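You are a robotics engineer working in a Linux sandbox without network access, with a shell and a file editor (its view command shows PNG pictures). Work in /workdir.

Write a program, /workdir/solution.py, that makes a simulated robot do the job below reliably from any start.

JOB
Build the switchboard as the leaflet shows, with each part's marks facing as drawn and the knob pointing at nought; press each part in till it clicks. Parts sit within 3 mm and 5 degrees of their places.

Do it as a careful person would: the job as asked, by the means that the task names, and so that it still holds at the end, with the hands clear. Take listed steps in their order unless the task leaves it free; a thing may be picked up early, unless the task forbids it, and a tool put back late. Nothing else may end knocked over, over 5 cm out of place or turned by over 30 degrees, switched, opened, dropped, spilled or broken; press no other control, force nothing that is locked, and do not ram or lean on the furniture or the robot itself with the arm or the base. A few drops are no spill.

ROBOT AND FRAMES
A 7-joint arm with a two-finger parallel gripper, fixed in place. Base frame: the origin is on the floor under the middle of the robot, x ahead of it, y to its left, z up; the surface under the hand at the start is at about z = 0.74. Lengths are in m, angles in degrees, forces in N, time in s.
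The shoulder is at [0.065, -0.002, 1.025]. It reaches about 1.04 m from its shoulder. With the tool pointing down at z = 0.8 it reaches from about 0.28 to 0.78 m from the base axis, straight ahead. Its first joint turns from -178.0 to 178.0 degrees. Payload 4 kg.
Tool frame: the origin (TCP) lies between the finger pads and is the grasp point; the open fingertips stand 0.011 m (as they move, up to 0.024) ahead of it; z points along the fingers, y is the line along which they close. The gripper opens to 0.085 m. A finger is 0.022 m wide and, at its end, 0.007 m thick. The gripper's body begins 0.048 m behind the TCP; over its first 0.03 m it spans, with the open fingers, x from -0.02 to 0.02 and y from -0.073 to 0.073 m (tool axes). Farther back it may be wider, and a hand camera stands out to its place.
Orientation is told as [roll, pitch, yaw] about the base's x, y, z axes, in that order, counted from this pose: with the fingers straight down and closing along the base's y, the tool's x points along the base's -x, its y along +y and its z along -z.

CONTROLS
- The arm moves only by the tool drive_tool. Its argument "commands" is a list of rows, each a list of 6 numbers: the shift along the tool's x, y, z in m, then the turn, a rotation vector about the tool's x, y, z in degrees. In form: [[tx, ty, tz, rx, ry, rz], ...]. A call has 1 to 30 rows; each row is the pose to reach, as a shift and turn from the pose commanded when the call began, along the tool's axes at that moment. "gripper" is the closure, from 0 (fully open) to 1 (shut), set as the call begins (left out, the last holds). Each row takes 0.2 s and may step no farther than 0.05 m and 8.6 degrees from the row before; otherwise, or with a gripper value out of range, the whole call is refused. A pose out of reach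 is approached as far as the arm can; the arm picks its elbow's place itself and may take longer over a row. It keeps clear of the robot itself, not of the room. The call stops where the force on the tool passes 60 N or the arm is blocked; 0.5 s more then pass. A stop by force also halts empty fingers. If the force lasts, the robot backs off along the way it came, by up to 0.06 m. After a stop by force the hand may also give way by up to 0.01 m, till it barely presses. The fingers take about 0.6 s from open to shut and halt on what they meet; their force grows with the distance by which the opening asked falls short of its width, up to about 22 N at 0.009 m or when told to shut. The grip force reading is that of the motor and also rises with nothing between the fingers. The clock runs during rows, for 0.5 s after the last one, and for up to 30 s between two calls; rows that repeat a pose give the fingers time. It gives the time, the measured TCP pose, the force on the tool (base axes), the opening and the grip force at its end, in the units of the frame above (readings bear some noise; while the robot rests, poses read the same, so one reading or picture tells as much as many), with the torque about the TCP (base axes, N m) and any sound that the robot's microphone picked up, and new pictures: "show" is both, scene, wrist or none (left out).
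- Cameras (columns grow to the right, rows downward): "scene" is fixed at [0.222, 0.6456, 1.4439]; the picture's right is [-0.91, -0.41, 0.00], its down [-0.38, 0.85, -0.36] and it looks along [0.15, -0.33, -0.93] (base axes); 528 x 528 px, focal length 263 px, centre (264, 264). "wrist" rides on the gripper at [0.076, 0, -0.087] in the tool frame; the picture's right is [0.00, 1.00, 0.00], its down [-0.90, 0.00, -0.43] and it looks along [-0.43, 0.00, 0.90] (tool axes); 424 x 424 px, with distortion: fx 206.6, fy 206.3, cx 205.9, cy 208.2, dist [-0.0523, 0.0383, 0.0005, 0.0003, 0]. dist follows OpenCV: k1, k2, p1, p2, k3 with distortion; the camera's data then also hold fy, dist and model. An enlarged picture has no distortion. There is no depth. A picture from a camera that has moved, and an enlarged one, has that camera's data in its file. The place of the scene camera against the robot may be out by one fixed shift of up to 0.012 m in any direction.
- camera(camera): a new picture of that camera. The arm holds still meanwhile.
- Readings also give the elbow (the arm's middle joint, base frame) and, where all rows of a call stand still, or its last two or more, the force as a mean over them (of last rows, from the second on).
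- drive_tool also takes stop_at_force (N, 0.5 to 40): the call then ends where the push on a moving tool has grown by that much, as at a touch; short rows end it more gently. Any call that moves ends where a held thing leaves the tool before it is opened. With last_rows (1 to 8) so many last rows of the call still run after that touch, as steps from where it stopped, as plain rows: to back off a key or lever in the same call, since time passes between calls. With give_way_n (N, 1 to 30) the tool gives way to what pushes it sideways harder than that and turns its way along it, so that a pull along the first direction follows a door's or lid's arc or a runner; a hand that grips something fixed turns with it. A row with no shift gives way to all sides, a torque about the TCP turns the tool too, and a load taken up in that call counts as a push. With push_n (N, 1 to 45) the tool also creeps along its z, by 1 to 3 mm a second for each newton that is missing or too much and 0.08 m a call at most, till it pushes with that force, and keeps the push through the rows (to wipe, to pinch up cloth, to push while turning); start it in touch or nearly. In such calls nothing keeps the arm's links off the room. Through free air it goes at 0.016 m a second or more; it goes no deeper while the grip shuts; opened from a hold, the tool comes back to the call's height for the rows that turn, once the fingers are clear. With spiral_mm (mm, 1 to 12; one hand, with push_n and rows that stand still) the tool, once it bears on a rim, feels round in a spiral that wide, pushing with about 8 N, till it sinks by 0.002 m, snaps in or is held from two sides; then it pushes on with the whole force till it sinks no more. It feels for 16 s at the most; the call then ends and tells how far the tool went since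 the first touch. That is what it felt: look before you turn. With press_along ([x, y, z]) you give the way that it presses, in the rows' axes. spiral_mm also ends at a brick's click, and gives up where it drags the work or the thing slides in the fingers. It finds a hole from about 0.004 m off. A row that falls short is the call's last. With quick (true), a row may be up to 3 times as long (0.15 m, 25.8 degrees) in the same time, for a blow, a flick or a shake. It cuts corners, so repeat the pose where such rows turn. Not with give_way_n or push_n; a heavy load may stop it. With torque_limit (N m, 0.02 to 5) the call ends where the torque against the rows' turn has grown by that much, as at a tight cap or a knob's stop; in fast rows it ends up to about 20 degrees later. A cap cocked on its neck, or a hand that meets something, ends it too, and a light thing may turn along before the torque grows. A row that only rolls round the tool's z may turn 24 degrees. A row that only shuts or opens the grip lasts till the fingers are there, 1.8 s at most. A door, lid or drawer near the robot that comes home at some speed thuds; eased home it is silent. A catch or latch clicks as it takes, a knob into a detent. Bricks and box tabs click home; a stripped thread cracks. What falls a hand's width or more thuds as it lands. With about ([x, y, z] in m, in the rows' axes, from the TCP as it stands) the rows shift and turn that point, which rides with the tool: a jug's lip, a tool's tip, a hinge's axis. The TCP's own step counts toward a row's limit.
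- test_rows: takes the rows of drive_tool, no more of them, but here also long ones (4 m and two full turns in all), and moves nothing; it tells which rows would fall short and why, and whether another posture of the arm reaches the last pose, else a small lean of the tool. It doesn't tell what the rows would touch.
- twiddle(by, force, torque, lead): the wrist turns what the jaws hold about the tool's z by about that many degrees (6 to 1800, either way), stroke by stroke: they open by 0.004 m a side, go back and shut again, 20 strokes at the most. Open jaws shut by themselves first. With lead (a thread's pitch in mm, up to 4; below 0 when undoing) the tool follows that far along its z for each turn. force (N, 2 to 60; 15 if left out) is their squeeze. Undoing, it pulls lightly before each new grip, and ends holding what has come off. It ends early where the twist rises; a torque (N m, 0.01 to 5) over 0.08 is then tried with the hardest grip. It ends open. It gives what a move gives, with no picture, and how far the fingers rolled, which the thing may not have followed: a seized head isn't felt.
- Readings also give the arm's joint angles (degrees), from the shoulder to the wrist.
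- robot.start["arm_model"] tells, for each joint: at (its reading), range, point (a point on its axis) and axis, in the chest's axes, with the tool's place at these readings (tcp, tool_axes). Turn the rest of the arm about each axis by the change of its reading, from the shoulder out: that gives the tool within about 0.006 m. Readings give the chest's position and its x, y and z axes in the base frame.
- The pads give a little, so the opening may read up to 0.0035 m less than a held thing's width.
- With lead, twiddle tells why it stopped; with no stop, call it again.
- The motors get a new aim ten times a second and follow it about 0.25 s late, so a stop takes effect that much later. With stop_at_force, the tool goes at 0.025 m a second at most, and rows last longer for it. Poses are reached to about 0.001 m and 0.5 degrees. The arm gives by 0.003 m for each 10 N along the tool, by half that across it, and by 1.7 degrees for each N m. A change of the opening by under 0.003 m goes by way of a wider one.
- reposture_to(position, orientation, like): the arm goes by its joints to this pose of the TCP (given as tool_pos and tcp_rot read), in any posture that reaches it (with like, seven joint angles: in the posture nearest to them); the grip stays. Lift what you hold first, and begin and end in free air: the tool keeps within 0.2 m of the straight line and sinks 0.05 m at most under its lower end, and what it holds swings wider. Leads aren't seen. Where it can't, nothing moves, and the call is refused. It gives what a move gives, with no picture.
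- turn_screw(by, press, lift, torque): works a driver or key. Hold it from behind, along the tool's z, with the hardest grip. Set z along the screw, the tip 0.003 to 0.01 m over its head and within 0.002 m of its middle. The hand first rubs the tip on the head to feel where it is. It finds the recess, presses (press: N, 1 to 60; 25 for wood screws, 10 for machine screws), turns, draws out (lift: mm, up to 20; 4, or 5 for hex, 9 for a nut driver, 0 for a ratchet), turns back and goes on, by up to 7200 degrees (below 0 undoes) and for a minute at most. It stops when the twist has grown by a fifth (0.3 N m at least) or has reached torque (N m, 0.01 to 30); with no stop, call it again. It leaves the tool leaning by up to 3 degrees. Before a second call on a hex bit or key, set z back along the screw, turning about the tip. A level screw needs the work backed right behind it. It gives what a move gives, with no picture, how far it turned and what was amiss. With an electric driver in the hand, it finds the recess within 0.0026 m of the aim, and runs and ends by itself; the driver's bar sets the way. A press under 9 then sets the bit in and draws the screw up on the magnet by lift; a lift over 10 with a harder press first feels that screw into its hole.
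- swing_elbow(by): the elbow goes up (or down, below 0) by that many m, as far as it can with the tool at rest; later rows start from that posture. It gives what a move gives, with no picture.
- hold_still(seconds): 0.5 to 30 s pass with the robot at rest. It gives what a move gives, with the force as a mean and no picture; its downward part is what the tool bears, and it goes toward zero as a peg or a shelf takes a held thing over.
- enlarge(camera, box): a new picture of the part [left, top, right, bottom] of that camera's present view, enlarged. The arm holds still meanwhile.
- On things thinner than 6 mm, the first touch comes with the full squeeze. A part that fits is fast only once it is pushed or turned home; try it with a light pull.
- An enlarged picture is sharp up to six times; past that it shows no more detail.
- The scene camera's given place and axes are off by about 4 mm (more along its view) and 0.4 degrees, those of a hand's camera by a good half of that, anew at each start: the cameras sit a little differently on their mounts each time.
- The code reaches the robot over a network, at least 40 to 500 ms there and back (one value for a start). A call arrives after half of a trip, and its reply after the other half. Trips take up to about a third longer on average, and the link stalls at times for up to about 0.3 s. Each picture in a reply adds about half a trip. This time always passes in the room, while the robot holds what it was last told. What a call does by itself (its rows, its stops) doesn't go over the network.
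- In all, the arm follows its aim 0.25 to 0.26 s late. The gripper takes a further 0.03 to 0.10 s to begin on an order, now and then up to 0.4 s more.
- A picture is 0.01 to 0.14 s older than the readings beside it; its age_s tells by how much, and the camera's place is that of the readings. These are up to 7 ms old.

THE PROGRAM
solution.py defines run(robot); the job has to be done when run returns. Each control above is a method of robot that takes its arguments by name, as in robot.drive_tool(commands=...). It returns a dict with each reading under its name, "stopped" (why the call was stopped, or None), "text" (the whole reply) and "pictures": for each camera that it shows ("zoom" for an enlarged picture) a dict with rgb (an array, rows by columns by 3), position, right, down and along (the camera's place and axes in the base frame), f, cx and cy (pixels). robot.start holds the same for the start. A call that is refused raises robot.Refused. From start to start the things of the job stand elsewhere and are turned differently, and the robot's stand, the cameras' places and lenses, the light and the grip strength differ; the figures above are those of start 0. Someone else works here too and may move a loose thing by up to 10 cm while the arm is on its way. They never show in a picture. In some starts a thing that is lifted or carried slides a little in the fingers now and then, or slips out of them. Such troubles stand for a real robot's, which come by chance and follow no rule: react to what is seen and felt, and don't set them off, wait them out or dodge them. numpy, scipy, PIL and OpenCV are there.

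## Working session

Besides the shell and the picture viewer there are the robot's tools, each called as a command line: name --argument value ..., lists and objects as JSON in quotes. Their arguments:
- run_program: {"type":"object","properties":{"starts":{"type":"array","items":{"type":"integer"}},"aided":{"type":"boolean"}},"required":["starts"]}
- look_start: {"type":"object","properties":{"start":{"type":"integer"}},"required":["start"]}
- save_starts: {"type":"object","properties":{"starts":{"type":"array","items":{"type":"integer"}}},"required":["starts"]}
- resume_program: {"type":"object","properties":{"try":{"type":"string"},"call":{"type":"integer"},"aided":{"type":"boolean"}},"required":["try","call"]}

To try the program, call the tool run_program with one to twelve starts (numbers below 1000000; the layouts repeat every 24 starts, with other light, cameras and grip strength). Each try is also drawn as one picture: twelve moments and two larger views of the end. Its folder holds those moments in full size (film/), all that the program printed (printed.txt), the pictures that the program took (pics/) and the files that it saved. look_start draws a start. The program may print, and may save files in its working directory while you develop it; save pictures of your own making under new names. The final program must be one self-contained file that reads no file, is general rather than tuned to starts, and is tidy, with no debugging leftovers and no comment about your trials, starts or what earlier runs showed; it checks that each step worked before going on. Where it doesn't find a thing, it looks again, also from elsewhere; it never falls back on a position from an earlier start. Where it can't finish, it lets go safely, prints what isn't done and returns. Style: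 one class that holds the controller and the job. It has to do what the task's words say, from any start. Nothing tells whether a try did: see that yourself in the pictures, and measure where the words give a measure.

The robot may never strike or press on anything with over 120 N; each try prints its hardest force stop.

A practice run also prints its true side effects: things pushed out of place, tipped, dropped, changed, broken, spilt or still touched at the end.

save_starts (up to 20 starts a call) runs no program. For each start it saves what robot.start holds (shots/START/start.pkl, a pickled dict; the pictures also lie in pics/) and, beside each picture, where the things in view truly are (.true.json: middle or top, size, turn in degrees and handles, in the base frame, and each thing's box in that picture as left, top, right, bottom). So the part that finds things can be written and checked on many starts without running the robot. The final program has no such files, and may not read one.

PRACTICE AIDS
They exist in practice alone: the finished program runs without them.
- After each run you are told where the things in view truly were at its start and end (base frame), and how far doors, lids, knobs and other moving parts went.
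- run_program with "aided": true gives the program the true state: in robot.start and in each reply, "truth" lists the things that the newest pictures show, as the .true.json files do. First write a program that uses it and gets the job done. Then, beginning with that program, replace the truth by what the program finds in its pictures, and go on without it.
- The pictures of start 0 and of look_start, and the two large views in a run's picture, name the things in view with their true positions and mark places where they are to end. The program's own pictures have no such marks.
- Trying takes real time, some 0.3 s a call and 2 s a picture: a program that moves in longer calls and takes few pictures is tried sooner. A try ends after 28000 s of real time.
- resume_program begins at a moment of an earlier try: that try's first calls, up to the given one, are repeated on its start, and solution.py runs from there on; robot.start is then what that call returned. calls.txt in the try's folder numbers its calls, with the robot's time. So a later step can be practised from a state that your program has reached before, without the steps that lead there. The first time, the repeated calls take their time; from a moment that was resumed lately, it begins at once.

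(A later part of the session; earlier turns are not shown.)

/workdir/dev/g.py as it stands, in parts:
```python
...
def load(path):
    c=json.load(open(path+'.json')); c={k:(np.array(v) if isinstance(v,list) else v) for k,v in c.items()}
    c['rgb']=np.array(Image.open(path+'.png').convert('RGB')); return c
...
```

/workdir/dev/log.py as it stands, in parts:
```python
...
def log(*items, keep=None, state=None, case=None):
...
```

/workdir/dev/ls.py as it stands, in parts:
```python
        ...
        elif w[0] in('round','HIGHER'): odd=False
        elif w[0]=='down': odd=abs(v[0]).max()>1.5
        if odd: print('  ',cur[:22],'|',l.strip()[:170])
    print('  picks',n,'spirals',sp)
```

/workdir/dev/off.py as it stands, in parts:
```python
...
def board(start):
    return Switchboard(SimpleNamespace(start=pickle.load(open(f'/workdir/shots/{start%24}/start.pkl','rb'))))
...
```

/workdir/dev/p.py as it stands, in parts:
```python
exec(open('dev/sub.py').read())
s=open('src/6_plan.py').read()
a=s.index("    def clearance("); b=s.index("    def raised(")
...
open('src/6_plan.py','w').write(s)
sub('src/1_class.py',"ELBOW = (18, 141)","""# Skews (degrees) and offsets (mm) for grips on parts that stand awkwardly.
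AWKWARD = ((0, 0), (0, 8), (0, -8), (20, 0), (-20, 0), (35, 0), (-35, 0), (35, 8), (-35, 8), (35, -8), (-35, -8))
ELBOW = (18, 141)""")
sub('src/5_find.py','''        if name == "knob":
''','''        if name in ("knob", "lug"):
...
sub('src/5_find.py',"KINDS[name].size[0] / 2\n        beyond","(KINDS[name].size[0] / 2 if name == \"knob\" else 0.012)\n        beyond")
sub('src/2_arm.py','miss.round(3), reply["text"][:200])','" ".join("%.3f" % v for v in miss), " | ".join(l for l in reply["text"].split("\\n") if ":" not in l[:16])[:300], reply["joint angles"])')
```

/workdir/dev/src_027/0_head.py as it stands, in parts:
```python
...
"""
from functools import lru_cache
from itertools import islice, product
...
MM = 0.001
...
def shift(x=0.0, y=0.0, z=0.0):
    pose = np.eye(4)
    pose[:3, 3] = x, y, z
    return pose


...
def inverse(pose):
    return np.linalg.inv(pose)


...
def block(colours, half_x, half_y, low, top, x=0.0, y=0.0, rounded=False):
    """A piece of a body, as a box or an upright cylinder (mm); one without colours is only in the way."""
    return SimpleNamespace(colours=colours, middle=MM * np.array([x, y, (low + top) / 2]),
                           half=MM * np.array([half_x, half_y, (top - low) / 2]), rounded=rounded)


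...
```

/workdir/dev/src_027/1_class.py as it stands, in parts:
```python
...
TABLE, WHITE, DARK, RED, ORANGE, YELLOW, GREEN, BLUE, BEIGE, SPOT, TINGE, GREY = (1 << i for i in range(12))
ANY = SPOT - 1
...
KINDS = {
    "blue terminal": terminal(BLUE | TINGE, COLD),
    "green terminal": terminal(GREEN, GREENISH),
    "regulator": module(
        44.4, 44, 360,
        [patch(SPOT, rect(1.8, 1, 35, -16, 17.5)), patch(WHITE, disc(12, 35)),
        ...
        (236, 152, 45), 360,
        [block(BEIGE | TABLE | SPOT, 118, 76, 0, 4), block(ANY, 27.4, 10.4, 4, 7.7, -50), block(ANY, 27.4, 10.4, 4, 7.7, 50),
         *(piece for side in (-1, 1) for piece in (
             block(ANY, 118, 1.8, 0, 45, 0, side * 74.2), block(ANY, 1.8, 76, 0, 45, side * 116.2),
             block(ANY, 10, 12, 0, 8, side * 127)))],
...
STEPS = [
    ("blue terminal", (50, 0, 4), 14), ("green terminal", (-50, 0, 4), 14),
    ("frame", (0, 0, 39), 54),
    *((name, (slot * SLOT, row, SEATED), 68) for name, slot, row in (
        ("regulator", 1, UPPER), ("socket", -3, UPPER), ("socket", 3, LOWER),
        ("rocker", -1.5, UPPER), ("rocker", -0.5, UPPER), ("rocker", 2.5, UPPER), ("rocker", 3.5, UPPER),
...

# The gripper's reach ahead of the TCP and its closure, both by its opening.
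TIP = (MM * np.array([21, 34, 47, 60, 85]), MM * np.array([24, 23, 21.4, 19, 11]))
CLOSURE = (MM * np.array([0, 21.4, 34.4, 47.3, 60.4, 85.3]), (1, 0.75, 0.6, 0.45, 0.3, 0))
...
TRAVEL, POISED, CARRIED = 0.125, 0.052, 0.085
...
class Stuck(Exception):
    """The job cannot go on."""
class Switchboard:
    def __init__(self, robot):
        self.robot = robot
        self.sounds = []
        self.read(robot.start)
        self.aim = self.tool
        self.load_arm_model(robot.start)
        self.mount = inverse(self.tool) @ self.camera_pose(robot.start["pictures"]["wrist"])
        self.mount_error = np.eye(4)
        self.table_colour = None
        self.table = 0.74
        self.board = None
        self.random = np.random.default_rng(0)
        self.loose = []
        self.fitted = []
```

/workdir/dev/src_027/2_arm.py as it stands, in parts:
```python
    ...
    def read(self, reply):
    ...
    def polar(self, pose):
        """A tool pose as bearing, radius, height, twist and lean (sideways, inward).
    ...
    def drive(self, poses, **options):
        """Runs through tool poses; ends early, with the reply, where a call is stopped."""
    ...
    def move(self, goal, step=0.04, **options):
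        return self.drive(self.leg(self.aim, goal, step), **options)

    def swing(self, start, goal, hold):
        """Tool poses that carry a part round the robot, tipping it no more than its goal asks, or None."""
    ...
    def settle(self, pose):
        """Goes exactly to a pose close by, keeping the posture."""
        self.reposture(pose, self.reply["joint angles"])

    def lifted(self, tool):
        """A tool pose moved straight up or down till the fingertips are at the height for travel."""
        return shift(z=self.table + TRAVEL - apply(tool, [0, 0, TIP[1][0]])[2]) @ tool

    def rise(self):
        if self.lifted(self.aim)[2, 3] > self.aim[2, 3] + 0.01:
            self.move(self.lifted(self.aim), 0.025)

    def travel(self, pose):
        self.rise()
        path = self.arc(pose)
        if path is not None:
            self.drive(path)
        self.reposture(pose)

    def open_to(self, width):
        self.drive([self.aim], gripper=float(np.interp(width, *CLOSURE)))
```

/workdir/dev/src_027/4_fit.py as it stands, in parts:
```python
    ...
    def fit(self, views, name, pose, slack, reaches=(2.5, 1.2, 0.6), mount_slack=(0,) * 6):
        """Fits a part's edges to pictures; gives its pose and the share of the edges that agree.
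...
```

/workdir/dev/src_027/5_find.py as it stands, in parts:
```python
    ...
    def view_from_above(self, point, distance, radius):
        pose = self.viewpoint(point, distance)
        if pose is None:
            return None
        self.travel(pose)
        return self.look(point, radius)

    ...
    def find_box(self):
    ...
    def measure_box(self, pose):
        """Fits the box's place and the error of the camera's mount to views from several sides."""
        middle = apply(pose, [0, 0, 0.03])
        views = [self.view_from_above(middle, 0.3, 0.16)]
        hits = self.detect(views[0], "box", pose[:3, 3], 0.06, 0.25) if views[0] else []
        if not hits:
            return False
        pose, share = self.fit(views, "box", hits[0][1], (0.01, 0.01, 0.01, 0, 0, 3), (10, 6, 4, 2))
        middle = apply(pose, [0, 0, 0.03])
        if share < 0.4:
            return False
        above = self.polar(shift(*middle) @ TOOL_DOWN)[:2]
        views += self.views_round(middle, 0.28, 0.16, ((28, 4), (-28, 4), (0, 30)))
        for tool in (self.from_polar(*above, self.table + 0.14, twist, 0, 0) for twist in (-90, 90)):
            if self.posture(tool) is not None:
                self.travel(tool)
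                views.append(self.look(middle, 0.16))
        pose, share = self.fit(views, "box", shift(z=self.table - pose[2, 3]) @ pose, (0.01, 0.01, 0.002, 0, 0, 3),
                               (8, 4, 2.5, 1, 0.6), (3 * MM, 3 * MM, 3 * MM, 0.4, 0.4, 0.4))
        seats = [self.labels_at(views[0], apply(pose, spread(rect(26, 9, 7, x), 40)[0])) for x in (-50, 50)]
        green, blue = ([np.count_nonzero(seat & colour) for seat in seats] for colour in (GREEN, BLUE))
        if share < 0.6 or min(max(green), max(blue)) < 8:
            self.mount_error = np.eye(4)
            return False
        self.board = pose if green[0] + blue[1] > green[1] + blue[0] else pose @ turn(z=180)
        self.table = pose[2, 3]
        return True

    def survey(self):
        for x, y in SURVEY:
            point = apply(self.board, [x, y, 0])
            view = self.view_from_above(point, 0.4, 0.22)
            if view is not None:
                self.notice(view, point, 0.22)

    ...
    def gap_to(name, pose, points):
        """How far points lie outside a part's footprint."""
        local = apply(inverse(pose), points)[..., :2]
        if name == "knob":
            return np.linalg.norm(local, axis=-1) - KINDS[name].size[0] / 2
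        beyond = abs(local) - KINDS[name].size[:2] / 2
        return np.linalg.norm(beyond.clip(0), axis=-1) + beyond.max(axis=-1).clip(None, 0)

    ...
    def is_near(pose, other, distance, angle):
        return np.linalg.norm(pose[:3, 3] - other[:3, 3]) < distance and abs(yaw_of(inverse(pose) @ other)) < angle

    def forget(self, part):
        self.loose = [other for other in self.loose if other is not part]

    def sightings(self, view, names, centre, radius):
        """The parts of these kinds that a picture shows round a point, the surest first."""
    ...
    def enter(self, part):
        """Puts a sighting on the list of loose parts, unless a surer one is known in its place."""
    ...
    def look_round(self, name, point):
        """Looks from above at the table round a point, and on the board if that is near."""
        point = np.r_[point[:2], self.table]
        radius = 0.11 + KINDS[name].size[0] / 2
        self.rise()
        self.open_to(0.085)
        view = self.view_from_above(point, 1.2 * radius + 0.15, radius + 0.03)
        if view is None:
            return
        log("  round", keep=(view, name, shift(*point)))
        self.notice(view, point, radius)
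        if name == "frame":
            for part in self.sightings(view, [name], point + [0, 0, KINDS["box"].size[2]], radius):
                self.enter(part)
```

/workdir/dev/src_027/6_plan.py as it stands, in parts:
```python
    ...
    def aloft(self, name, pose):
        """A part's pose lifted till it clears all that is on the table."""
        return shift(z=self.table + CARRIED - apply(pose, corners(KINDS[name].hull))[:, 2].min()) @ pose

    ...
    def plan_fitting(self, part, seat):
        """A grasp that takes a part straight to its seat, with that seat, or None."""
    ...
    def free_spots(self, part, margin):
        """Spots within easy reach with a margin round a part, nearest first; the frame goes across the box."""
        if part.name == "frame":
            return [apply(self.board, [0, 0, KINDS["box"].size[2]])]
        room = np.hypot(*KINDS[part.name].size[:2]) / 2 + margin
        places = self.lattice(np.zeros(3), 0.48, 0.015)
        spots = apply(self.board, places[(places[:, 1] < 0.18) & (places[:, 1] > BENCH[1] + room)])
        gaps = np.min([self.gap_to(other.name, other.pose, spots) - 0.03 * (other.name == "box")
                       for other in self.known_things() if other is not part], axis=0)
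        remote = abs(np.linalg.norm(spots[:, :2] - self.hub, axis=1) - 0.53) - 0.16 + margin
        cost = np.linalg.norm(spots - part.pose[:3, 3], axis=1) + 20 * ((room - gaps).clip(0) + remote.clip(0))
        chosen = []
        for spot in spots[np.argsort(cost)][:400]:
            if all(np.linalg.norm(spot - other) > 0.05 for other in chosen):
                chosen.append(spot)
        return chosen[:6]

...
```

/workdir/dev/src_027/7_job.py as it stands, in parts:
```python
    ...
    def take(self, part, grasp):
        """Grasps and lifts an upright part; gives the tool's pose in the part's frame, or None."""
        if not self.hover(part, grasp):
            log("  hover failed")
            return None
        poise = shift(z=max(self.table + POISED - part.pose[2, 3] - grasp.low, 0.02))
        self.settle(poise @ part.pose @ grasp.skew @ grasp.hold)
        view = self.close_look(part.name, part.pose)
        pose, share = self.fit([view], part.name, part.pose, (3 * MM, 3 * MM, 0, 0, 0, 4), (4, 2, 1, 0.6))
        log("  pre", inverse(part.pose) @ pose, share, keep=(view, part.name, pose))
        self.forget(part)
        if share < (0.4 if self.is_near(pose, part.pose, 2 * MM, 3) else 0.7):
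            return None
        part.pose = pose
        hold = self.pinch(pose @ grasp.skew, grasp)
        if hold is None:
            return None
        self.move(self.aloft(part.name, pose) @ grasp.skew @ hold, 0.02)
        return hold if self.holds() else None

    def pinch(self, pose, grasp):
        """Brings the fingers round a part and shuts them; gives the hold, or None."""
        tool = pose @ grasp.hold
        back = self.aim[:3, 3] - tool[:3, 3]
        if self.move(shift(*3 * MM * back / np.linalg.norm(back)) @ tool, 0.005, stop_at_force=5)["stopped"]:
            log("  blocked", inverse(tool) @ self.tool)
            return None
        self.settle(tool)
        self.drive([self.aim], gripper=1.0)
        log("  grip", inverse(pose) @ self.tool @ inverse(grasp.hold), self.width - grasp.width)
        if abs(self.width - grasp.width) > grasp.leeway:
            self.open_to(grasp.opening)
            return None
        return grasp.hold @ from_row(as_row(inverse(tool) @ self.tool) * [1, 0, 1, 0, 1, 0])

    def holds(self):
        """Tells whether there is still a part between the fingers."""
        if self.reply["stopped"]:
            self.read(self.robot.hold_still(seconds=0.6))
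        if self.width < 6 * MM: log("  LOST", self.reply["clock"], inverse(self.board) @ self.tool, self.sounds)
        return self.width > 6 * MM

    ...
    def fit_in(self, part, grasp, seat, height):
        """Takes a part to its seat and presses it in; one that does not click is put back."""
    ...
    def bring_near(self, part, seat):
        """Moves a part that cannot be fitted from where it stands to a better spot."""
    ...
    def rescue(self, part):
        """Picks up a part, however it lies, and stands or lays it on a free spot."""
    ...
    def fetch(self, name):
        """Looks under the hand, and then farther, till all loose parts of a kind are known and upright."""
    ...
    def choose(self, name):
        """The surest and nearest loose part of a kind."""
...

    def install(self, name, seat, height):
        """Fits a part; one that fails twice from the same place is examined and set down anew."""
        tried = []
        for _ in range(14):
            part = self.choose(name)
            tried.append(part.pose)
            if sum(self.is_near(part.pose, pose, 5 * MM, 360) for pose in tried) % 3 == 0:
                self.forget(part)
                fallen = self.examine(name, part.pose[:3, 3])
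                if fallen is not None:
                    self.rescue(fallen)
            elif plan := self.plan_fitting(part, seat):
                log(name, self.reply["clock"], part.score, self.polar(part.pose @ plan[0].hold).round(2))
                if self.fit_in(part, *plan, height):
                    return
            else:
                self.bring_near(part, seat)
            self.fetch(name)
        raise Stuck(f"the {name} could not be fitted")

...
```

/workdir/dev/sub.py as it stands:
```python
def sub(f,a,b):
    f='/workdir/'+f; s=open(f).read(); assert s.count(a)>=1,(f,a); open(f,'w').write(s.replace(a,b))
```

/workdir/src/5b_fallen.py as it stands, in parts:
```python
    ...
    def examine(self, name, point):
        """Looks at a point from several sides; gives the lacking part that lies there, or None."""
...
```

View /workdir/dev/a.png

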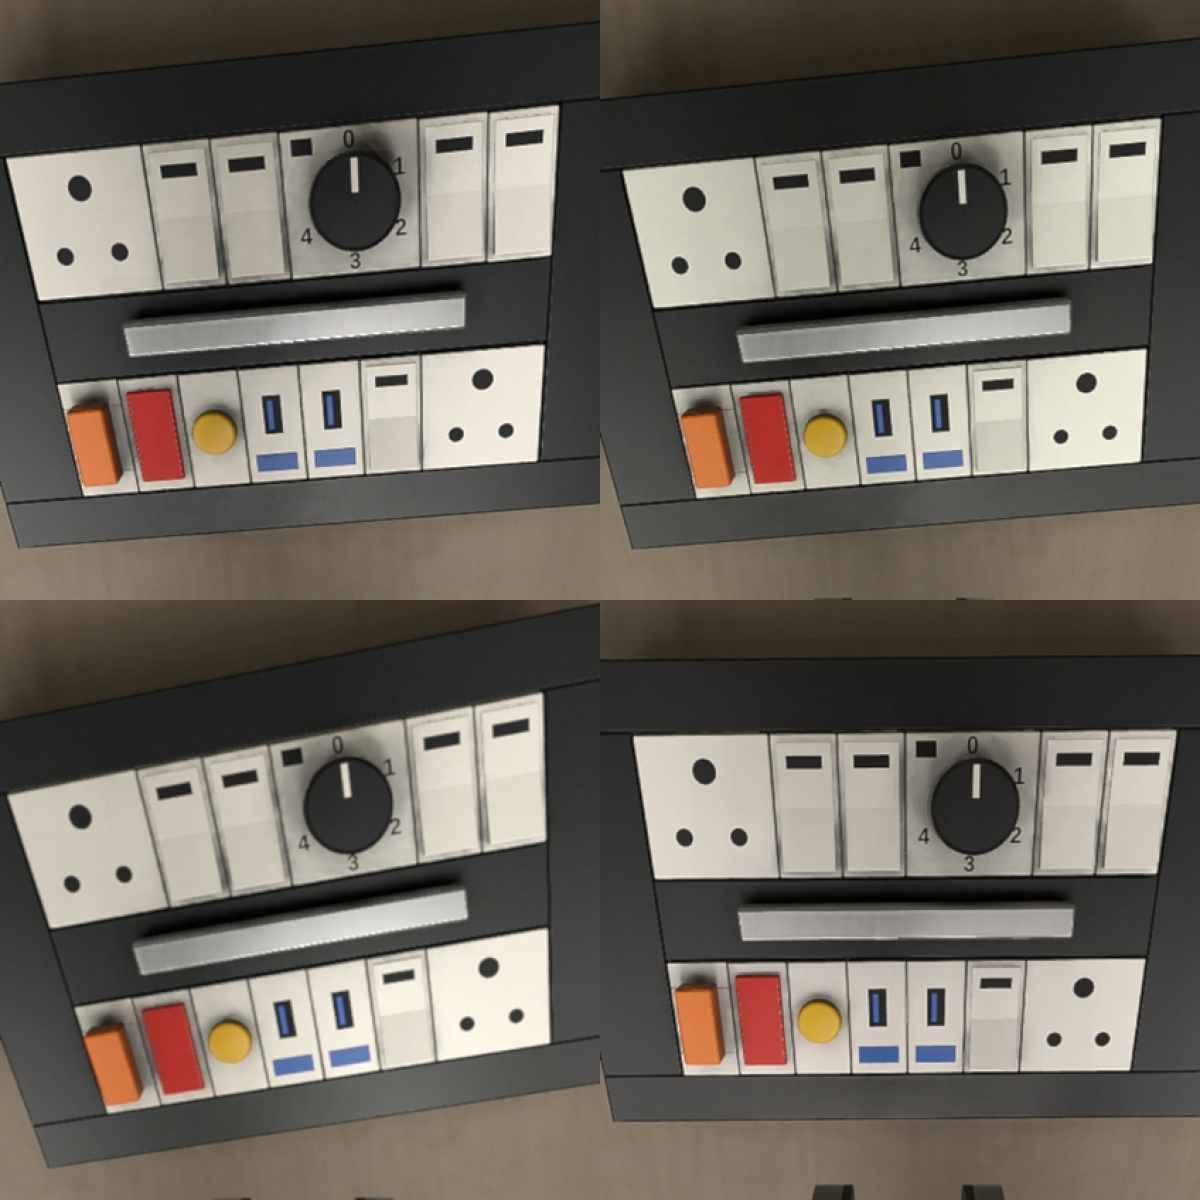

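```bash
cd /workdir && python3 - <<'E'
import sys; sys.path.insert(0,'/workdir/dev')
from sub import sub
sub('src/5_find.py','(3 * MM, 3 * MM, 3 * MM, 0.4, 0.4, 0.4))','(3 * MM, 3 * MM, 3 * MM, 0.4, 0.4, 0))')
sub('src/1_class.py','''[block(BEIGE | TABLE | SPOT, 118, 76, 0, 4), block(ANY, 27.4, 10.4, 4, 7.7, -50), block(ANY, 27.4, 10.4, 4, 7.7, 50),
''','''[block(BEIGE | TABLE | SPOT, 118, 76, 0, 4),
         *(block(ANY - YELLOW - ORANGE, 27.4, 10.4, 4, 7.7, x) for x in (-50, 50)),
''')
sub('src/5_find.py','''        if name == "frame":
            for part in self.sightings(view, [name], point + [0, 0, KINDS["box"].size[2]], radius):
                self.enter(part)''','''        if name in ON_BOX:
            for part in self.sightings(view, [name], self.board[:3, 3] + [0, 0, ON_BOX[name]], 0.05):
                self.enter(part)''')
sub('src/5_find.py','''"""Looks from above at the table round a point, and on the board if that is near."""''','''"""Looks from above at the table round a point; a plate is also sought on top of the box."""''')
sub('src/1_class.py','''# The gripper's reach ahead''','''# How high over the table the plates lie when they are loose on the box.
ON_BOX = {"frame": 0.045, "cover": 0.05}

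# The gripper's reach ahead''')
sub('src/6_plan.py','[0, 0, KINDS["box"].size[2]])]','[0, 0, ON_BOX["frame"]])]')
sub('src/7_job.py','self.is_near(pose, part.pose, 2 * MM, 3)','self.is_near(pose, part.pose, 2 * MM + 0.01 * KINDS[part.name].size[0], 3)')
sub('src/7_job.py','''        if share < (0.4 if''','''        if share < (0.35 if''')
f='/workdir/src/7_job.py'; s=open(f).read()
a=s.index('    def install(')
s=s[:a]+'''    def attempt(self, name, seat, height, tried):
        """Does the next thing toward fitting a part; tells whether it is in.

        A part that has failed twice from the same place is examined and set down anew.
        """
        part = self.choose(name)
        tried.append(part.pose)
        if sum(self.is_near(part.pose, pose, 5 * MM, 360) for pose in tried) % 3 == 0:
            self.forget(part)
            fallen = self.examine(name, part.pose[:3, 3])
            if fallen is not None:
                self.rescue(fallen)
        elif plan := self.plan_fitting(part, seat):
            log(name, self.reply["clock"], part.score, self.polar(part.pose @ plan[0].hold).round(2))
            if self.fit_in(part, *plan, height):
                return True
        else:
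            self.bring_near(part, seat)
        self.fetch(name)
        return False

    def install(self, name, seat, height):
        tried, troubles = [], []
        while len(tried) < 20 and len(troubles) < 3:
            try:
                if self.attempt(name, seat, height, tried):
                    return
            except (Stuck, self.robot.Refused) as trouble:
                log("  TROUBLE", trouble)
                troubles.append(str(trouble))
                self.retire()
        raise Stuck(troubles[-1] if troubles else f"the {name} does not click in")

    def retire(self):
        """Lowers what is in the hand till it rests on something, lets go and lifts the hand clear."""
        self.read(self.robot.hold_still(seconds=0.6))
        self.settle(self.tool)
        if self.shut and self.holds():
            self.move(shift(z=-TRAVEL - 0.03) @ self.lifted(self.aim), 0.004, stop_at_force=3)
            self.open_to(self.width + 10 * MM)
        self.rise()

    def inspect(self):
        """Looks at the finished board; gives those of the knob and the cover that do not sit as drawn."""
        view = self.view_from_above(self.board[:3, 3], 0.33, 0.15)
        log("DONE", keep=(view, "cover", self.board))
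        faults = []
        for part in self.fitted[-2:]:
            pose, share = self.fit([view], part.name, part.pose, (2 * MM, 2 * MM, 0, 0, 0, 4))
            if share < 0.3 or not self.is_near(pose, part.pose, 3 * MM, 5):
                faults.append(part.name)
        return faults

    def build(self):
        try:
            self.find_box()
            log("box", self.board, self.mount_error)
            self.survey()
            log([(part.name[:6], round(part.score, 2)) for part in self.loose], state=self)
            for name, place, height in STEPS:
                self.install(name, self.board @ shift(*MM * np.array(place)), height * MM)
            faults = self.inspect()
            print("Not as drawn: " + ", ".join(faults) if faults else "The switchboard is built.")
        except (Stuck, self.robot.Refused) as trouble:
            print(f"Stopped: {trouble}. Not fitted:", ", ".join(name for name, _, _ in STEPS[len(self.fitted):]))
            with suppress(self.robot.Refused):
                self.retire()


def run(robot):
    Switchboard(robot).build()
'''
open(f,'w').write(s)
sub('src/0_head.py','from functools','from contextlib import suppress\nfrom functools')
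sub('src/2_arm.py','''        self.drive([self.aim], gripper=float(np.interp(width, *CLOSURE)))''','''        self.shut = width == 0
        self.drive([self.aim], gripper=float(np.interp(width, *CLOSURE)))''')
sub('src/7_job.py','self.drive([self.aim], gripper=1.0)','self.open_to(0)')
sub('src/1_class.py','''        self.sounds = []
''','''        self.sounds = []
        self.shut = False
''')
sub('src/7_job.py','''            self.rise()
            self.fitted.append(SimpleNamespace(name=part.name, pose=seat))
            return True
''','''            self.rise()
            if self.sounds[-1] == "pop":
                return False
            self.fitted.append(SimpleNamespace(name=part.name, pose=seat))
            return True
''')
E
cat > dev/e_inject.py <<'E'


def run(robot):
    import os, json
    st=int(os.getcwd().split('start')[-1]); rng=np.random.default_rng(st); done=set()
    names=json.load(open('/workdir/dev/inject.json'))[str(st)]
    class Clumsy(Switchboard):
        def drop(self,poses):
            self.drive(poses,gripper=float(np.interp(self.width+0.012,*CLOSURE))); self.open_to(0)
        def due(self,name,where):
            if name+':'+where in names:
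                names.remove(name+':'+where); log('  INJECTED',name,where); return True
        def carry(self,name,goal,hold):
            path=self.swing(self.aim@inverse(hold),self.aloft(name,goal),hold)
            on_board=self.gap_to('box',self.board,goal[:3,3])<0
            if path and on_board and self.due(name,'near'):
                k=max(len(path)-int(rng.integers(2,5)),0)
                if k: self.drive(path[:k])
                if self.holds(): self.drop(path[k:k+2])
                return False
            if path and self.due(name,'way'):
                k=int(rng.integers(0,len(path)))
                if k: self.drive(path[:k])
                if self.holds(): self.drop(path[k:k+2])
                return False
            ok=super().carry(name,goal,hold)
            if ok and on_board and self.due(name,'over'): self.drop([self.aim]); return False
            return ok
        def sits_well(self,name,hold):
            if self.due(name,'seat'): self.drop([self.aim]); return False
            return super().sits_well(name,hold)
    Clumsy(robot).build()
E
cat > dev/inject.json <<'E'
{"72":["blue terminal:seat","green terminal:over","frame:seat","regulator:seat","rocker:seat","fuse carrier:seat","knob:seat","cover:seat"],
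 "73":["green terminal:seat","frame:over","frame:over","socket:over","usb:over","fuse carrier:over","knob:over","cover:over"],
 "74":["frame:near","regulator:near","rocker:near","rocker:near","bell push:near","fuse carrier:near","knob:near","cover:near"],
 "75":["frame:way","socket:way","socket:near","rocker:near","indicator:near","fuse carrier:way","knob:way","cover:way"]}
E
sh dev/build.sh dev/e_inject.py
```

```text
(no output)
```

run_program --starts '[72,73,74,75]'

```text
start 72: the program ran to its end; ended at 1934 s after 1003 calls; force stops 0; side effects: none; picture: runs/028_start72/film.png
truly, at the start (base frame, m): green earth terminal middle [0.252, 0.391, 0.748], turned 124.0 degrees; blue neutral terminal middle [0.428, 0.273, 0.748], turned 122.0 degrees; grid frame middle [0.439, 0.744, 0.745], turned -47.0 degrees; socket module middle [0.197, 0.538, 0.757], turned -169.0 degrees; rocker switch middle [0.342, 0.659, 0.759], turned -26.0 degrees; rocker switch middle [0.327, 0.544, 0.759], turned -78.0 degrees; fan regulator middle [0.391, 0.395, 0.762], turned -156.0 degrees; rocker switch middle [0.373, 0.497, 0.759], turned 103.0 degrees; rocker switch middle [0.244, 0.606, 0.759], turned 77.0 degrees; fuse module middle [0.509, 0.266, 0.757], turned 25.0 degrees; red indicator middle [0.59, 0.204, 0.759], turned 175.0 degrees; bell push middle [0.685, 0.487, 0.76], turned -49.0 degrees; usb module middle [0.655, 0.057, 0.757], turned 144.0 degrees; usb module middle [0.742, 0.472, 0.757], turned -13.0 degrees; rocker switch middle [0.265, 0.474, 0.759], turned 102.0 degrees; socket module middle [0.792, 0.135, 0.757], turned -103.0 degrees
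truly, at the end (base frame, m): grid frame middle [0.562, 0.421, 0.784], turned -45.0 degrees; socket module middle [0.541, 0.495, 0.781], turned -45.0 degrees; rocker switch middle [0.56, 0.37, 0.783], turned -45.0 degrees; rocker switch middle [0.628, 0.408, 0.783], turned -45.0 degrees; fan regulator middle [0.604, 0.432, 0.786], turned -45.0 degrees; rocker switch middle [0.581, 0.455, 0.783], turned -45.0 degrees; rocker switch middle [0.644, 0.392, 0.783], turned -45.0 degrees; fuse module middle [0.48, 0.45, 0.781], turned -45.0 degrees; red indicator middle [0.496, 0.434, 0.782], turned 135.0 degrees; bell push middle [0.512, 0.418, 0.783], turned -45.0 degrees; usb module middle [0.544, 0.386, 0.781], turned -45.0 degrees; usb module middle [0.528, 0.402, 0.781], turned -45.0 degrees; rocker switch middle [0.565, 0.471, 0.783], turned -45.0 degrees; socket module middle [0.583, 0.347, 0.781], turned -45.0 degrees; regulator knob middle [0.604, 0.432, 0.807], turned -45.0 degrees; fuse carrier middle [0.48, 0.45, 0.798], turned 135.0 degrees
The switchboard is built.

start 73: the program ran to its end; ended at 1548 s after 913 calls; force stops 0; side effects: none; picture: runs/028_start73/film.png
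truly, at the start (base frame, m): green earth terminal middle [0.534, -0.344, 0.748], turned 173.0 degrees; blue neutral terminal middle [0.666, -0.242, 0.748], turned -117.0 degrees; grid frame middle [0.77, 0.205, 0.745], turned -96.0 degrees; socket module middle [0.434, 0.321, 0.757], turned 17.0 degrees; rocker switch middle [0.641, 0.261, 0.759], turned -43.0 degrees; rocker switch middle [0.571, 0.166, 0.759], turned -60.0 degrees; fan regulator middle [0.545, 0.33, 0.762], turned -94.0 degrees; rocker switch middle [0.643, 0.115, 0.759], turned 136.0 degrees; rocker switch middle [0.398, 0.156, 0.759], turned 107.0 degrees; fuse module middle [0.632, 0.363, 0.757], turned 14.0 degrees; red indicator middle [0.473, 0.053, 0.759], turned 161.0 degrees; bell push middle [0.615, -0.232, 0.76], turned -165.0 degrees; usb module middle [0.628, -0.313, 0.757], turned 176.0 degrees; usb module middle [0.464, -0.257, 0.757], turned 35.0 degrees; rocker switch middle [0.503, 0.178, 0.759], turned 31.0 degrees; socket module middle [0.854, -0.069, 0.757], turned 4.0 degrees
truly, at the end (base frame, m): grid frame middle [0.645, -0.05, 0.784], turned -90.0 degrees; socket module middle [0.683, 0.017, 0.781], turned -90.0 degrees; rocker switch middle [0.607, -0.084, 0.783], turned -90.0 degrees; rocker switch middle [0.682, -0.107, 0.783], turned -90.0 degrees; fan regulator middle [0.682, -0.073, 0.786], turned -90.0 degrees; rocker switch middle [0.682, -0.129, 0.783], turned -90.0 degrees; rocker switch middle [0.682, -0.017, 0.783], turned -90.0 degrees; fuse module middle [0.608, 0.029, 0.781], turned -90.0 degrees; red indicator middle [0.608, 0.006, 0.782], turned 90.0 degrees; bell push middle [0.607, -0.016, 0.783], turned -90.0 degrees; usb module middle [0.607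, -0.039, 0.781], turned -90.0 degrees; usb module middle [0.607, -0.061, 0.781], turned -90.0 degrees; rocker switch middle [0.682, -0.039, 0.783], turned -90.0 degrees; socket module middle [0.607, -0.118, 0.781], turned -90.0 degrees; regulator knob middle [0.682, -0.073, 0.807], turned -91.0 degrees; fuse carrier middle [0.608, 0.028, 0.798], turned 90.0 degrees
The switchboard is built.

start 74: the program ran to its end; ended at 972 s after 467 calls; force stops 0; side effects: none; picture: runs/028_start74/film.png
truly, at the start (base frame, m): green earth terminal middle [0.874, -0.125, 0.748], turned 56.0 degrees; blue neutral terminal middle [0.505, -0.329, 0.748], turned 111.0 degrees; grid frame middle [0.792, 0.239, 0.745], turned -1.0 degrees; socket module middle [0.667, 0.406, 0.757], turned 54.0 degrees; rocker switch middle [0.582, 0.269, 0.759], turned -43.0 degrees; rocker switch middle [0.621, 0.196, 0.759], turned -93.0 degrees; fan regulator middle [0.491, 0.374, 0.762], turned 135.0 degrees; rocker switch middle [0.713, 0.127, 0.759], turned -89.0 degrees; rocker switch middle [0.347, 0.17, 0.759], turned 126.0 degrees; fuse module middle [0.465, 0.0, 0.757], turned 106.0 degrees; red indicator middle [0.46, -0.453, 0.759], turned 163.0 degrees; bell push middle [0.461, -0.047, 0.76], turned -100.0 degrees; usb module middle [0.776, 0.017, 0.757], turned -169.0 degrees; usb module middle [0.443, -0.133, 0.757], turned 133.0 degrees; rocker switch middle [0.556, 0.11, 0.759], turned -132.0 degrees; socket module middle [0.587, -0.318, 0.757], turned 173.0 degrees
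truly, at the end (base frame, m): green earth terminal middle [0.645, 0.0, 0.752], turned 90.0 degrees; blue neutral terminal middle [0.645, -0.1, 0.752], turned 90.0 degrees; grid frame middle [0.645, -0.05, 0.784], turned -90.0 degrees; socket module middle [0.608, -0.118, 0.781], turned -90.0 degrees; rocker switch middle [0.582, 0.269, 0.759], turned -43.0 degrees; rocker switch middle [0.621, 0.196, 0.759], turned -93.0 degrees; fan regulator middle [0.682, -0.073, 0.786], turned -90.0 degrees; rocker switch middle [0.713, 0.127, 0.759], turned -89.0 degrees; rocker switch middle [0.684, -0.033, 0.766], turned -175.0 degrees; fuse module middle [0.465, 0.0, 0.757], turned 106.0 degrees; bell push middle [0.461, -0.047, 0.76], turned -100.0 degrees; usb module middle [0.776, 0.017, 0.757], turned -169.0 degrees; usb module middle [0.443, -0.133, 0.757], turned 133.0 degrees; rocker switch middle [0.48, 0.175, 0.76], turned -120.0 degrees; socket module middle [0.682, 0.017, 0.781], turned -90.0 degrees; regulator knob middle [0.379, -0.165, 0.748], turned 164.0 degrees
Stopped: the rocker lies where the fingers cannot get at it. Not fitted: rocker, rocker, rocker, rocker, rocker, usb, usb, bell push, indicator, fuse module, fuse carrier, knob, cover

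start 75: the program ran to its end; ended at 3404 s after 1982 calls; force stops 0; side effects: none; picture: runs/028_start75/film.png
truly, at the start (base frame, m): green earth terminal middle [0.767, -0.196, 0.748], turned -134.0 degrees; blue neutral terminal middle [0.72, -0.314, 0.748], turned 76.0 degrees; grid frame middle [0.785, 0.179, 0.745], turned 97.0 degrees; socket module middle [0.854, -0.069, 0.757], turned 160.0 degrees; rocker switch middle [0.511, 0.018, 0.759], turned -106.0 degrees; rocker switch middle [0.596, 0.112, 0.759], turned -104.0 degrees; fan regulator middle [0.492, -0.043, 0.762], turned 21.0 degrees; rocker switch middle [0.624, 0.052, 0.759], turned -75.0 degrees; rocker switch middle [0.361, 0.053, 0.759], turned 43.0 degrees; fuse module middle [0.396, 0.158, 0.757], turned -152.0 degrees; red indicator middle [0.543, -0.418, 0.759], turned -13.0 degrees; bell push middle [0.38, -0.279, 0.76], turned -109.0 degrees; usb module middle [0.469, -0.441, 0.757], turned 92.0 degrees; usb module middle [0.474, -0.208, 0.757], turned -142.0 degrees; rocker switch middle [0.4, -0.054, 0.759], turned -24.0 degrees; socket module middle [0.479, -0.284, 0.757], turned -50.0 degrees
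truly, at the end (base frame, m): grid frame middle [0.645, -0.15, 0.784], turned -90.0 degrees; socket module middle [0.608, -0.218, 0.781], turned -90.0 degrees; rocker switch middle [0.682, -0.139, 0.783], turned -90.0 degrees; rocker switch middle [0.683, -0.206, 0.783], turned -90.0 degrees; fan regulator middle [0.683, -0.172, 0.786], turned -90.0 degrees; rocker switch middle [0.683, -0.229, 0.783], turned -89.0 degrees; rocker switch middle [0.608, -0.184, 0.783], turned -90.0 degrees; fuse module middle [0.607, -0.071, 0.781], turned 90.0 degrees; red indicator middle [0.607, -0.094, 0.782], turned 90.0 degrees; bell push middle [0.607, -0.116, 0.783], turned -89.0 degrees; usb module middle [0.607, -0.139, 0.781], turned -90.0 degrees; usb module middle [0.608, -0.161, 0.781], turned -90.0 degrees; rocker switch middle [0.682, -0.116, 0.783], turned -90.0 degrees; socket module middle [0.682, -0.082, 0.781], turned -90.0 degrees; regulator knob middle [0.683, -0.172, 0.807], turned -90.0 degrees; fuse carrier middle [0.608, -0.071, 0.797], turned -90.0 degrees
The switchboard is built.
```

```bash
cd /workdir; sed -i "s/elif w\[0\]=='touch': odd=.*/elif w[0]=='touch': odd='snap' in l and abs(v[0][2])>2.5/; s/elif w\[0\]=='down': odd=abs(v\[0\]).max()>1.5/elif w[0]=='down': odd=abs(v[0]).max()>3/; s/print('  ',cur\[:22\],'|',l.strip()\[:170\])/print('  ',cur[:16],'|',re.sub(' +',' ',l.strip())[:130])/" dev/ls.py; python3 dev/ls.py runs/028_start74 runs/028_start75 | cut -c1-170
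```

```text
== runs/028_start74
box [645.4 -50.3 740.1 -0.0 -0.0 -90.1
  weak [] 19
 stage [  0.82 -25.41 -10.3  -21.68] green terminal 0 0.048
   green terminal 2 | grip [-0.0 0.2 0.1 -0.1 -0.1 0.1] -0.048
   frame 253 0.958 | INJECTED frame near
   regulator 319 1 | INJECTED regulator near
   regulator 319 1 | EXAMINE regulator 1.02 [-5.5 37.4 49.6 1.5 -0.1 -97.9] case016
   regulator 319 1 | RESCUE regulator [-3.98 0.62 0.87 86. -1. -0.82] [-35.17 0.48 0.77 35.09 -0. 0. ] 0.0444 0.0564 [0. 0. 1.]
   rocker 536 0.741 | INJECTED rocker near
   rocker 536 0.741 | EXAMINE rocker 0.526 [-40.3 33.4 24.0 -69.9 58.6 -69.1] case027
   rocker 536 0.741 | TROUBLE the rocker lies where the fingers cannot get at it
   rocker 632 0.985 | INJECTED rocker near
   rocker 632 0.985 | EXAMINE rocker 0.626 [-60.6 18.5 59.1 -2.8 1.3 -7.0] case031
   rocker 632 0.985 | RESCUE rocker [ 0.76 0.61 0.89 82.19 1.47 2.69] [22.6 0.46 0.79 37.32 -0. 0. ] 0.0446 0.0566 [0. 0. 1.]
   rocker 632 0.985 | EXAMINE rocker 0.562 [-41.6 36.1 24.6 65.9 69.9 77.7] case034
   rocker 632 0.985 | TROUBLE the rocker lies where the fingers cannot get at it
   rocker 796 1 | BACK
   rocker 796 1 | EXAMINE rocker 0.538 [-35.7 37.6 25.4 65.0 68.9 78.2] case039
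   rocker 796 1 | TROUBLE the rocker lies where the fingers cannot get at it
  picks 12 spirals 4
== runs/028_start75
    | MISS None -0.042 0.100 0.051 0.280 -0.208 106.865 out of reach, approached as far as the arm can: row 16 (row 16: joint 6, 7 at it
box [644.9 -150.2 739.8 0.0 0.0 -89.9
  weak [('blue t', 0.64), ('indica', 0.55)] 19
 stage [  0.73 -78.16 -35.23  -7.38] blue terminal 0 0.014
    stage [-25.57   | pre [0.0 0.0 0.0 0.0 0.0 0.0] 0
 stage [  0.78   3.64   1.01 -15.97] blue terminal 0 0.048
 stage [ 0.73 27.04  3.64 -7.13] green terminal -35 0.014
    stage [-16.22   | hover failed
 stage [ 0.74 61.22 14.02 -7.7 ] green terminal 0 0.014
 stage [  0.73 -15.43  -2.13  -7.71] frame 0 0.0285
    stage [ 22.3    | INJECTED frame way
    stage [ 22.3    | EXAMINE frame 1.58 [-88.2 63.0 46.3 -0.5 0.7 44.0] case015
    stage [ 22.3    | RESCUE frame [ -5.51 0.65 0.85 139.63 0.41 0.78] [-14.42 0.6 0.81 74.55 -0. 0. ] 0.042 0.054 [0. 0. 1.]
   socket 458 0.687 | INJECTED socket near
   socket 458 0.687 | EXAMINE socket 0.373 [-52.3 12.9 52.7 -60.3 -3.2 -8.1] case024
   socket 458 0.687 | EXAMINE socket 0.377 [-51.8 13.0 50.8 -5.6 88.6 147.0] case026
   socket 458 0.687 | EXAMINE socket 0.338 [-52.6 13.4 49.9 -2.3 87.9 151.8] case028
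   socket 458 0.687 | EXAMINE socket 0.365 [-53.3 10.4 52.3 -1.5 91.9 147.3] case030
   socket 458 0.687 | EXAMINE socket 0.39 [-53.0 13.2 51.0 -2.8 88.3 149.9] case032
   socket 458 0.687 | EXAMINE socket 0.382 [-52.3 12.1 52.3 -4.8 86.6 145.7] case035
   socket 458 0.687 | EXAMINE socket 0.33 [-52.6 13.8 52.1 -60.2 -0.9 -3.9] case037
   socket 458 0.687 | EXAMINE socket 0.348 [-53.3 12.6 50.9 -48.0 -48.0 -85.3] case039
   socket 458 0.687 | EXAMINE socket 0.369 [-52.5 12.3 51.5 -5.1 87.8 148.6] case041
 stage [  0.79 -14.34  -4.95 -19.38] socket 0 0.0446
    stage [ -4.95   | INJECTED socket way
    stage [ -4.95   | EXAMINE socket 0.319 [-53.2 12.4 49.5 -48.2 -48.4 -84.9] case045
    stage [ -4.95   | EXAMINE socket 0.352 [-53.4 10.8 51.1 -63.4 -0.5 -5.5] case047
    stage [ -4.95   | EXAMINE socket 0.367 [-53.3 13.0 50.4 -60.9 -0.9 -4.5] case049
    stage [ -4.95   | EXAMINE socket 0.382 [-51.7 10.3 52.0 -47.7 -53.6 -89.3] case051
    stage [ -4.95   | EXAMINE socket 0.312 [-53.5 9.5 49.4 -52.3 52.4 72.8] case053
    stage [ -4.95   | EXAMINE socket 0.366 [-51.5 11.6 51.8 -45.3 -52.6 -90.7] case056
    stage [ -4.95   | EXAMINE socket 0.364 [-51.9 12.8 51.8 -44.5 -50.2 -86.4] case058
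    stage [ -4.95   | EXAMINE socket 0.353 [-53.4 11.7 51.6 -48.0 -49.6 -85.7] case060
 stage [  0.81  -5.71  -1.99 -19.9 ] socket 0 0.0446
    stage [ -4.48   | down [0.1 -0.5 20.9 -0.1 0.2 -0.2]
    stage [ -4.48   | EXAMINE socket 0.363 [-52.4 11.9 50.7 -3.0 88.3 148.2] case064
    stage [ -4.48   | EXAMINE socket 0.366 [-52.9 11.4 51.0 -62.5 -2.8 -8.0] case066
    stage [ -4.48   | EXAMINE socket 0.363 [-53.6 13.4 49.9 1.4 88.7 152.8] case068
    stage [ -4.48   | EXAMINE socket 0.417 [-53.1 14.1 48.7 -47.0 -47.9 -86.2] case070
    stage [ -4.48   | RESCUE socket [-8.67 0.63 0.86 4.5 -3.12 -0.14] [ 23.28 0.59 0.77 6.85 7.16 -59.57] 0.0446 0.0566 [0. 0. 1.]
   rocker 1.57e+03  | INJECTED rocker near
   rocker 1.57e+03  | EXAMINE rocker 0.313 [-31.8 13.0 46.6 -9.2 85.4 146.5] case079
   rocker 1.57e+03  | EXAMINE rocker 0.303 [-32.8 12.3 48.6 -62.1 -8.2 -12.5] case081
   rocker 1.57e+03  | EXAMINE rocker 0.313 [-32.8 13.4 49.4 -59.9 -7.1 -13.0] case083
   rocker 1.57e+03  | EXAMINE rocker 0.298 [-33.8 13.4 49.7 -60.5 -4.5 -12.7] case085
   rocker 1.57e+03  | EXAMINE rocker 0.307 [-31.3 14.8 46.8 -16.0 84.9 149.1] case087
   rocker 1.57e+03  | EXAMINE rocker 0.297 [-30.8 13.6 48.5 -60.7 -9.4 -6.9] case089
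   rocker 1.57e+03  | EXAMINE rocker 0.331 [-30.1 13.9 46.7 -59.0 -11.1 -7.4] case091
   rocker 1.57e+03  | EXAMINE rocker 0.277 [-31.3 14.0 48.5 -14.2 85.9 149.5] case093
   rocker 1.57e+03  | EXAMINE rocker 0.287 [-31.6 14.0 46.7 -59.5 -9.6 -4.5] case095
   rocker 1.57e+03  | EXAMINE rocker 0.311 [-33.9 13.3 48.0 -60.5 -6.6 -14.3] case097
   rocker 1.57e+03  | EXAMINE rocker 0.287 [-33.0 12.9 47.5 -60.3 -8.1 -12.2] case100
   rocker 1.57e+03  | EXAMINE rocker 0.307 [-32.1 12.8 48.8 -60.5 -7.9 -11.0] case102
   rocker 1.57e+03  | EXAMINE rocker 0.324 [-30.4 14.0 46.5 -59.7 -11.1 -7.3] case104
   rocker 1.57e+03  | EXAMINE rocker 0.311 [-33.7 12.8 46.9 -9.9 83.9 143.6] case106
   rocker 1.57e+03  | EXAMINE rocker 0.286 [-31.3 13.2 49.4 -59.7 -9.5 -12.8] case108
   rocker 1.57e+03  | EXAMINE rocker 0.323 [-29.5 14.1 48.8 -58.6 -13.8 -11.9] case110
   rocker 2.19e+03  | MISS None 0.002 -0.002 -0.009 0.899 0.601 0.133 joints allow a turn about the tool's z of: [120.0, -270.0] [1.3, 53.9, 29.2, 57.4,
   rocker 2.19e+03  | SHORT
   rocker 2.19e+03  | MISS None 0.003 -0.007 -0.017 2.500 0.501 0.027 joints allow a turn about the tool's z of: [110.0, -280.0] [-10.3, 52.3, 1.2, 58.3
   rocker 2.19e+03  | MISS None 0.003 -0.005 -0.015 2.197 0.906 0.320 joints allow a turn about the tool's z of: [110.0, -280.0] [-9.4, 52.3, 2.9, 58.7,
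   rocker 2.19e+03  | MISS None 0.003 -0.005 -0.014 2.200 0.002 0.138 joints allow a turn about the tool's z of: [110.0, -280.0] [-9.6, 52.4, 3.5, 58.6,
   rocker 2.19e+03  | MISS None 0.002 -0.006 -0.014 1.697 0.608 0.529 joints allow a turn about the tool's z of: [110.0, -280.0] [-8.5, 53.0, 5.1, 57.4,
   rocker 2.19e+03  | BACK
   rocker 2.19e+03  | down [-0.8 -0.2 -3.1 -0.0 0.1 0.0]
   rocker 2.19e+03  | EXAMINE rocker 0.562 [-34.2 47.1 67.8 -81.1 -0.9 -0.1] case115
   rocker 2.19e+03  | RESCUE rocker [ -6.1 0.65 0.86 93.04 -44.66 -12.33] [ 23.81 0.59 0.77 6.33 4.96 -44.73] 0.039 0.051 [-1. 0. 0.]
   rocker 2.19e+03  | LOST 2.38e+03 [-387.4 -45.7 110.1 -69.4 -119.5 -28.8] ['thud']
   rocker 2.19e+03  | LOST 2.38e+03 [-387.4 -45.7 110.1 -69.4 -119.5 -28.8] ['thud']
   rocker 2.19e+03  | MISS stopped in row 1: the held thing left the tool; the commanded pose is now the measured one -0.023 0.000 0.022 -0.169 0.064 0.
   rocker 2.19e+03  | EXAMINE rocker 1.35 [-372.8 -37.6 10.5 -36.9 82.1 36.4] case118
   rocker 2.19e+03  | RESCUE rocker [ 17.64 0.62 0.81 -60.6 23.85 14.84] [ 25.2 0.58 0.77 -55.07 -49.19 -34.36] 0.0446 0.0566 [0. 0. 1.]
   indicator 2.7e+0 | INJECTED indicator near
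   indicator 2.7e+0 | EXAMINE indicator 0.166 [19.6 44.5 25.7 21.6 -22.8 -131.8] case139
   indicator 2.7e+0 | EXAMINE indicator 0.661 [-33.8 -31.6 63.7 6.8 -1.7 172.1] case141
   indicator 2.7e+0 | RESCUE indicator [-12.67 0.56 0.9 -84.95 4.64 -0.4 ] [ 10.68 0.56 0.79 -40.54 0. 0. ] 0.0446 0.0566 [0. 0. 1.]
   fuse carrier 2.8 | INJECTED fuse carrier way
   fuse carrier 2.8 | EXAMINE fuse carrier 0.773 [34.9 -14.4 60.3 -63.3 -1.4 1.6] case150
   fuse carrier 2.8 | RESCUE fuse carrier [-17.32 0.62 0.86 19.48 -1.38 2.99] [-35.38 0.45 0.76 95.52 59.72 5.77] 0.014 0.026 [0. 0. 1.]
   fuse carrier 2.9 | MISS stopped in row 12: the held thing left the tool; the commanded pose is now the measured one 0.005 0.005 0.002 -0.000 0.000 -0
   fuse carrier 2.9 | LOST 3e+03 [-72.9 -42.6 115.0 180.0 1.0 0.0] ['snap']
   fuse carrier 2.9 | LOST 3e+03 [-72.9 -42.6 115.0 180.0 1.0 0.0] ['snap']
   fuse carrier 3.0 | pre [-1.4 -0.5 0.0 0.0 0.0 -0.0] 0.452
   fuse carrier 3.0 | hand [0.0 0.0 -0.5 0.0 -0.0 -6.9] 0.385
   fuse carrier 3.0 | BACK
   fuse carrier 3.0 | down [0.8 -0.4 12.1 0.1 -0.2 0.1]
   fuse carrier 3.1 | pre [1.7 0.4 0.0 0.0 0.0 19.2] 0.0833
   fuse carrier 3.1 | EXAMINE fuse carrier 0.782 [58.0 -372.8 24.4 168.8 60.5 3.6] case161
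   fuse carrier 3.1 | RESCUE fuse carrier [-45.28 0.35 0.81 -5.73 2.74 42.96] [-41.18 0.45 0.77 -78.68 -44.12 -8.83] 0.025 0.037 [1. 0. 0.]
   fuse carrier 3.1 | EXAMINE fuse carrier 1.24 [152.8 -249.2 6.4 19.3 82.4 -23.1] case164
   fuse carrier 3.1 | RESCUE fuse carrier [-49.93 0.48 0.79 112.09 49.56 21.33] [-39.9 0.47 0.77 40.03 -19.3 22.97] 0.03 0.042 [0. 0. 1.]
   knob 3.29e+03 0. | INJECTED knob way
 stage [ 0.72 39.36  5.07 -6.19] cover 0 0.032
    stage [-32.24   | INJECTED cover way
   cover 3.37e+03 0 | DONE
  picks 28 spirals 9
```

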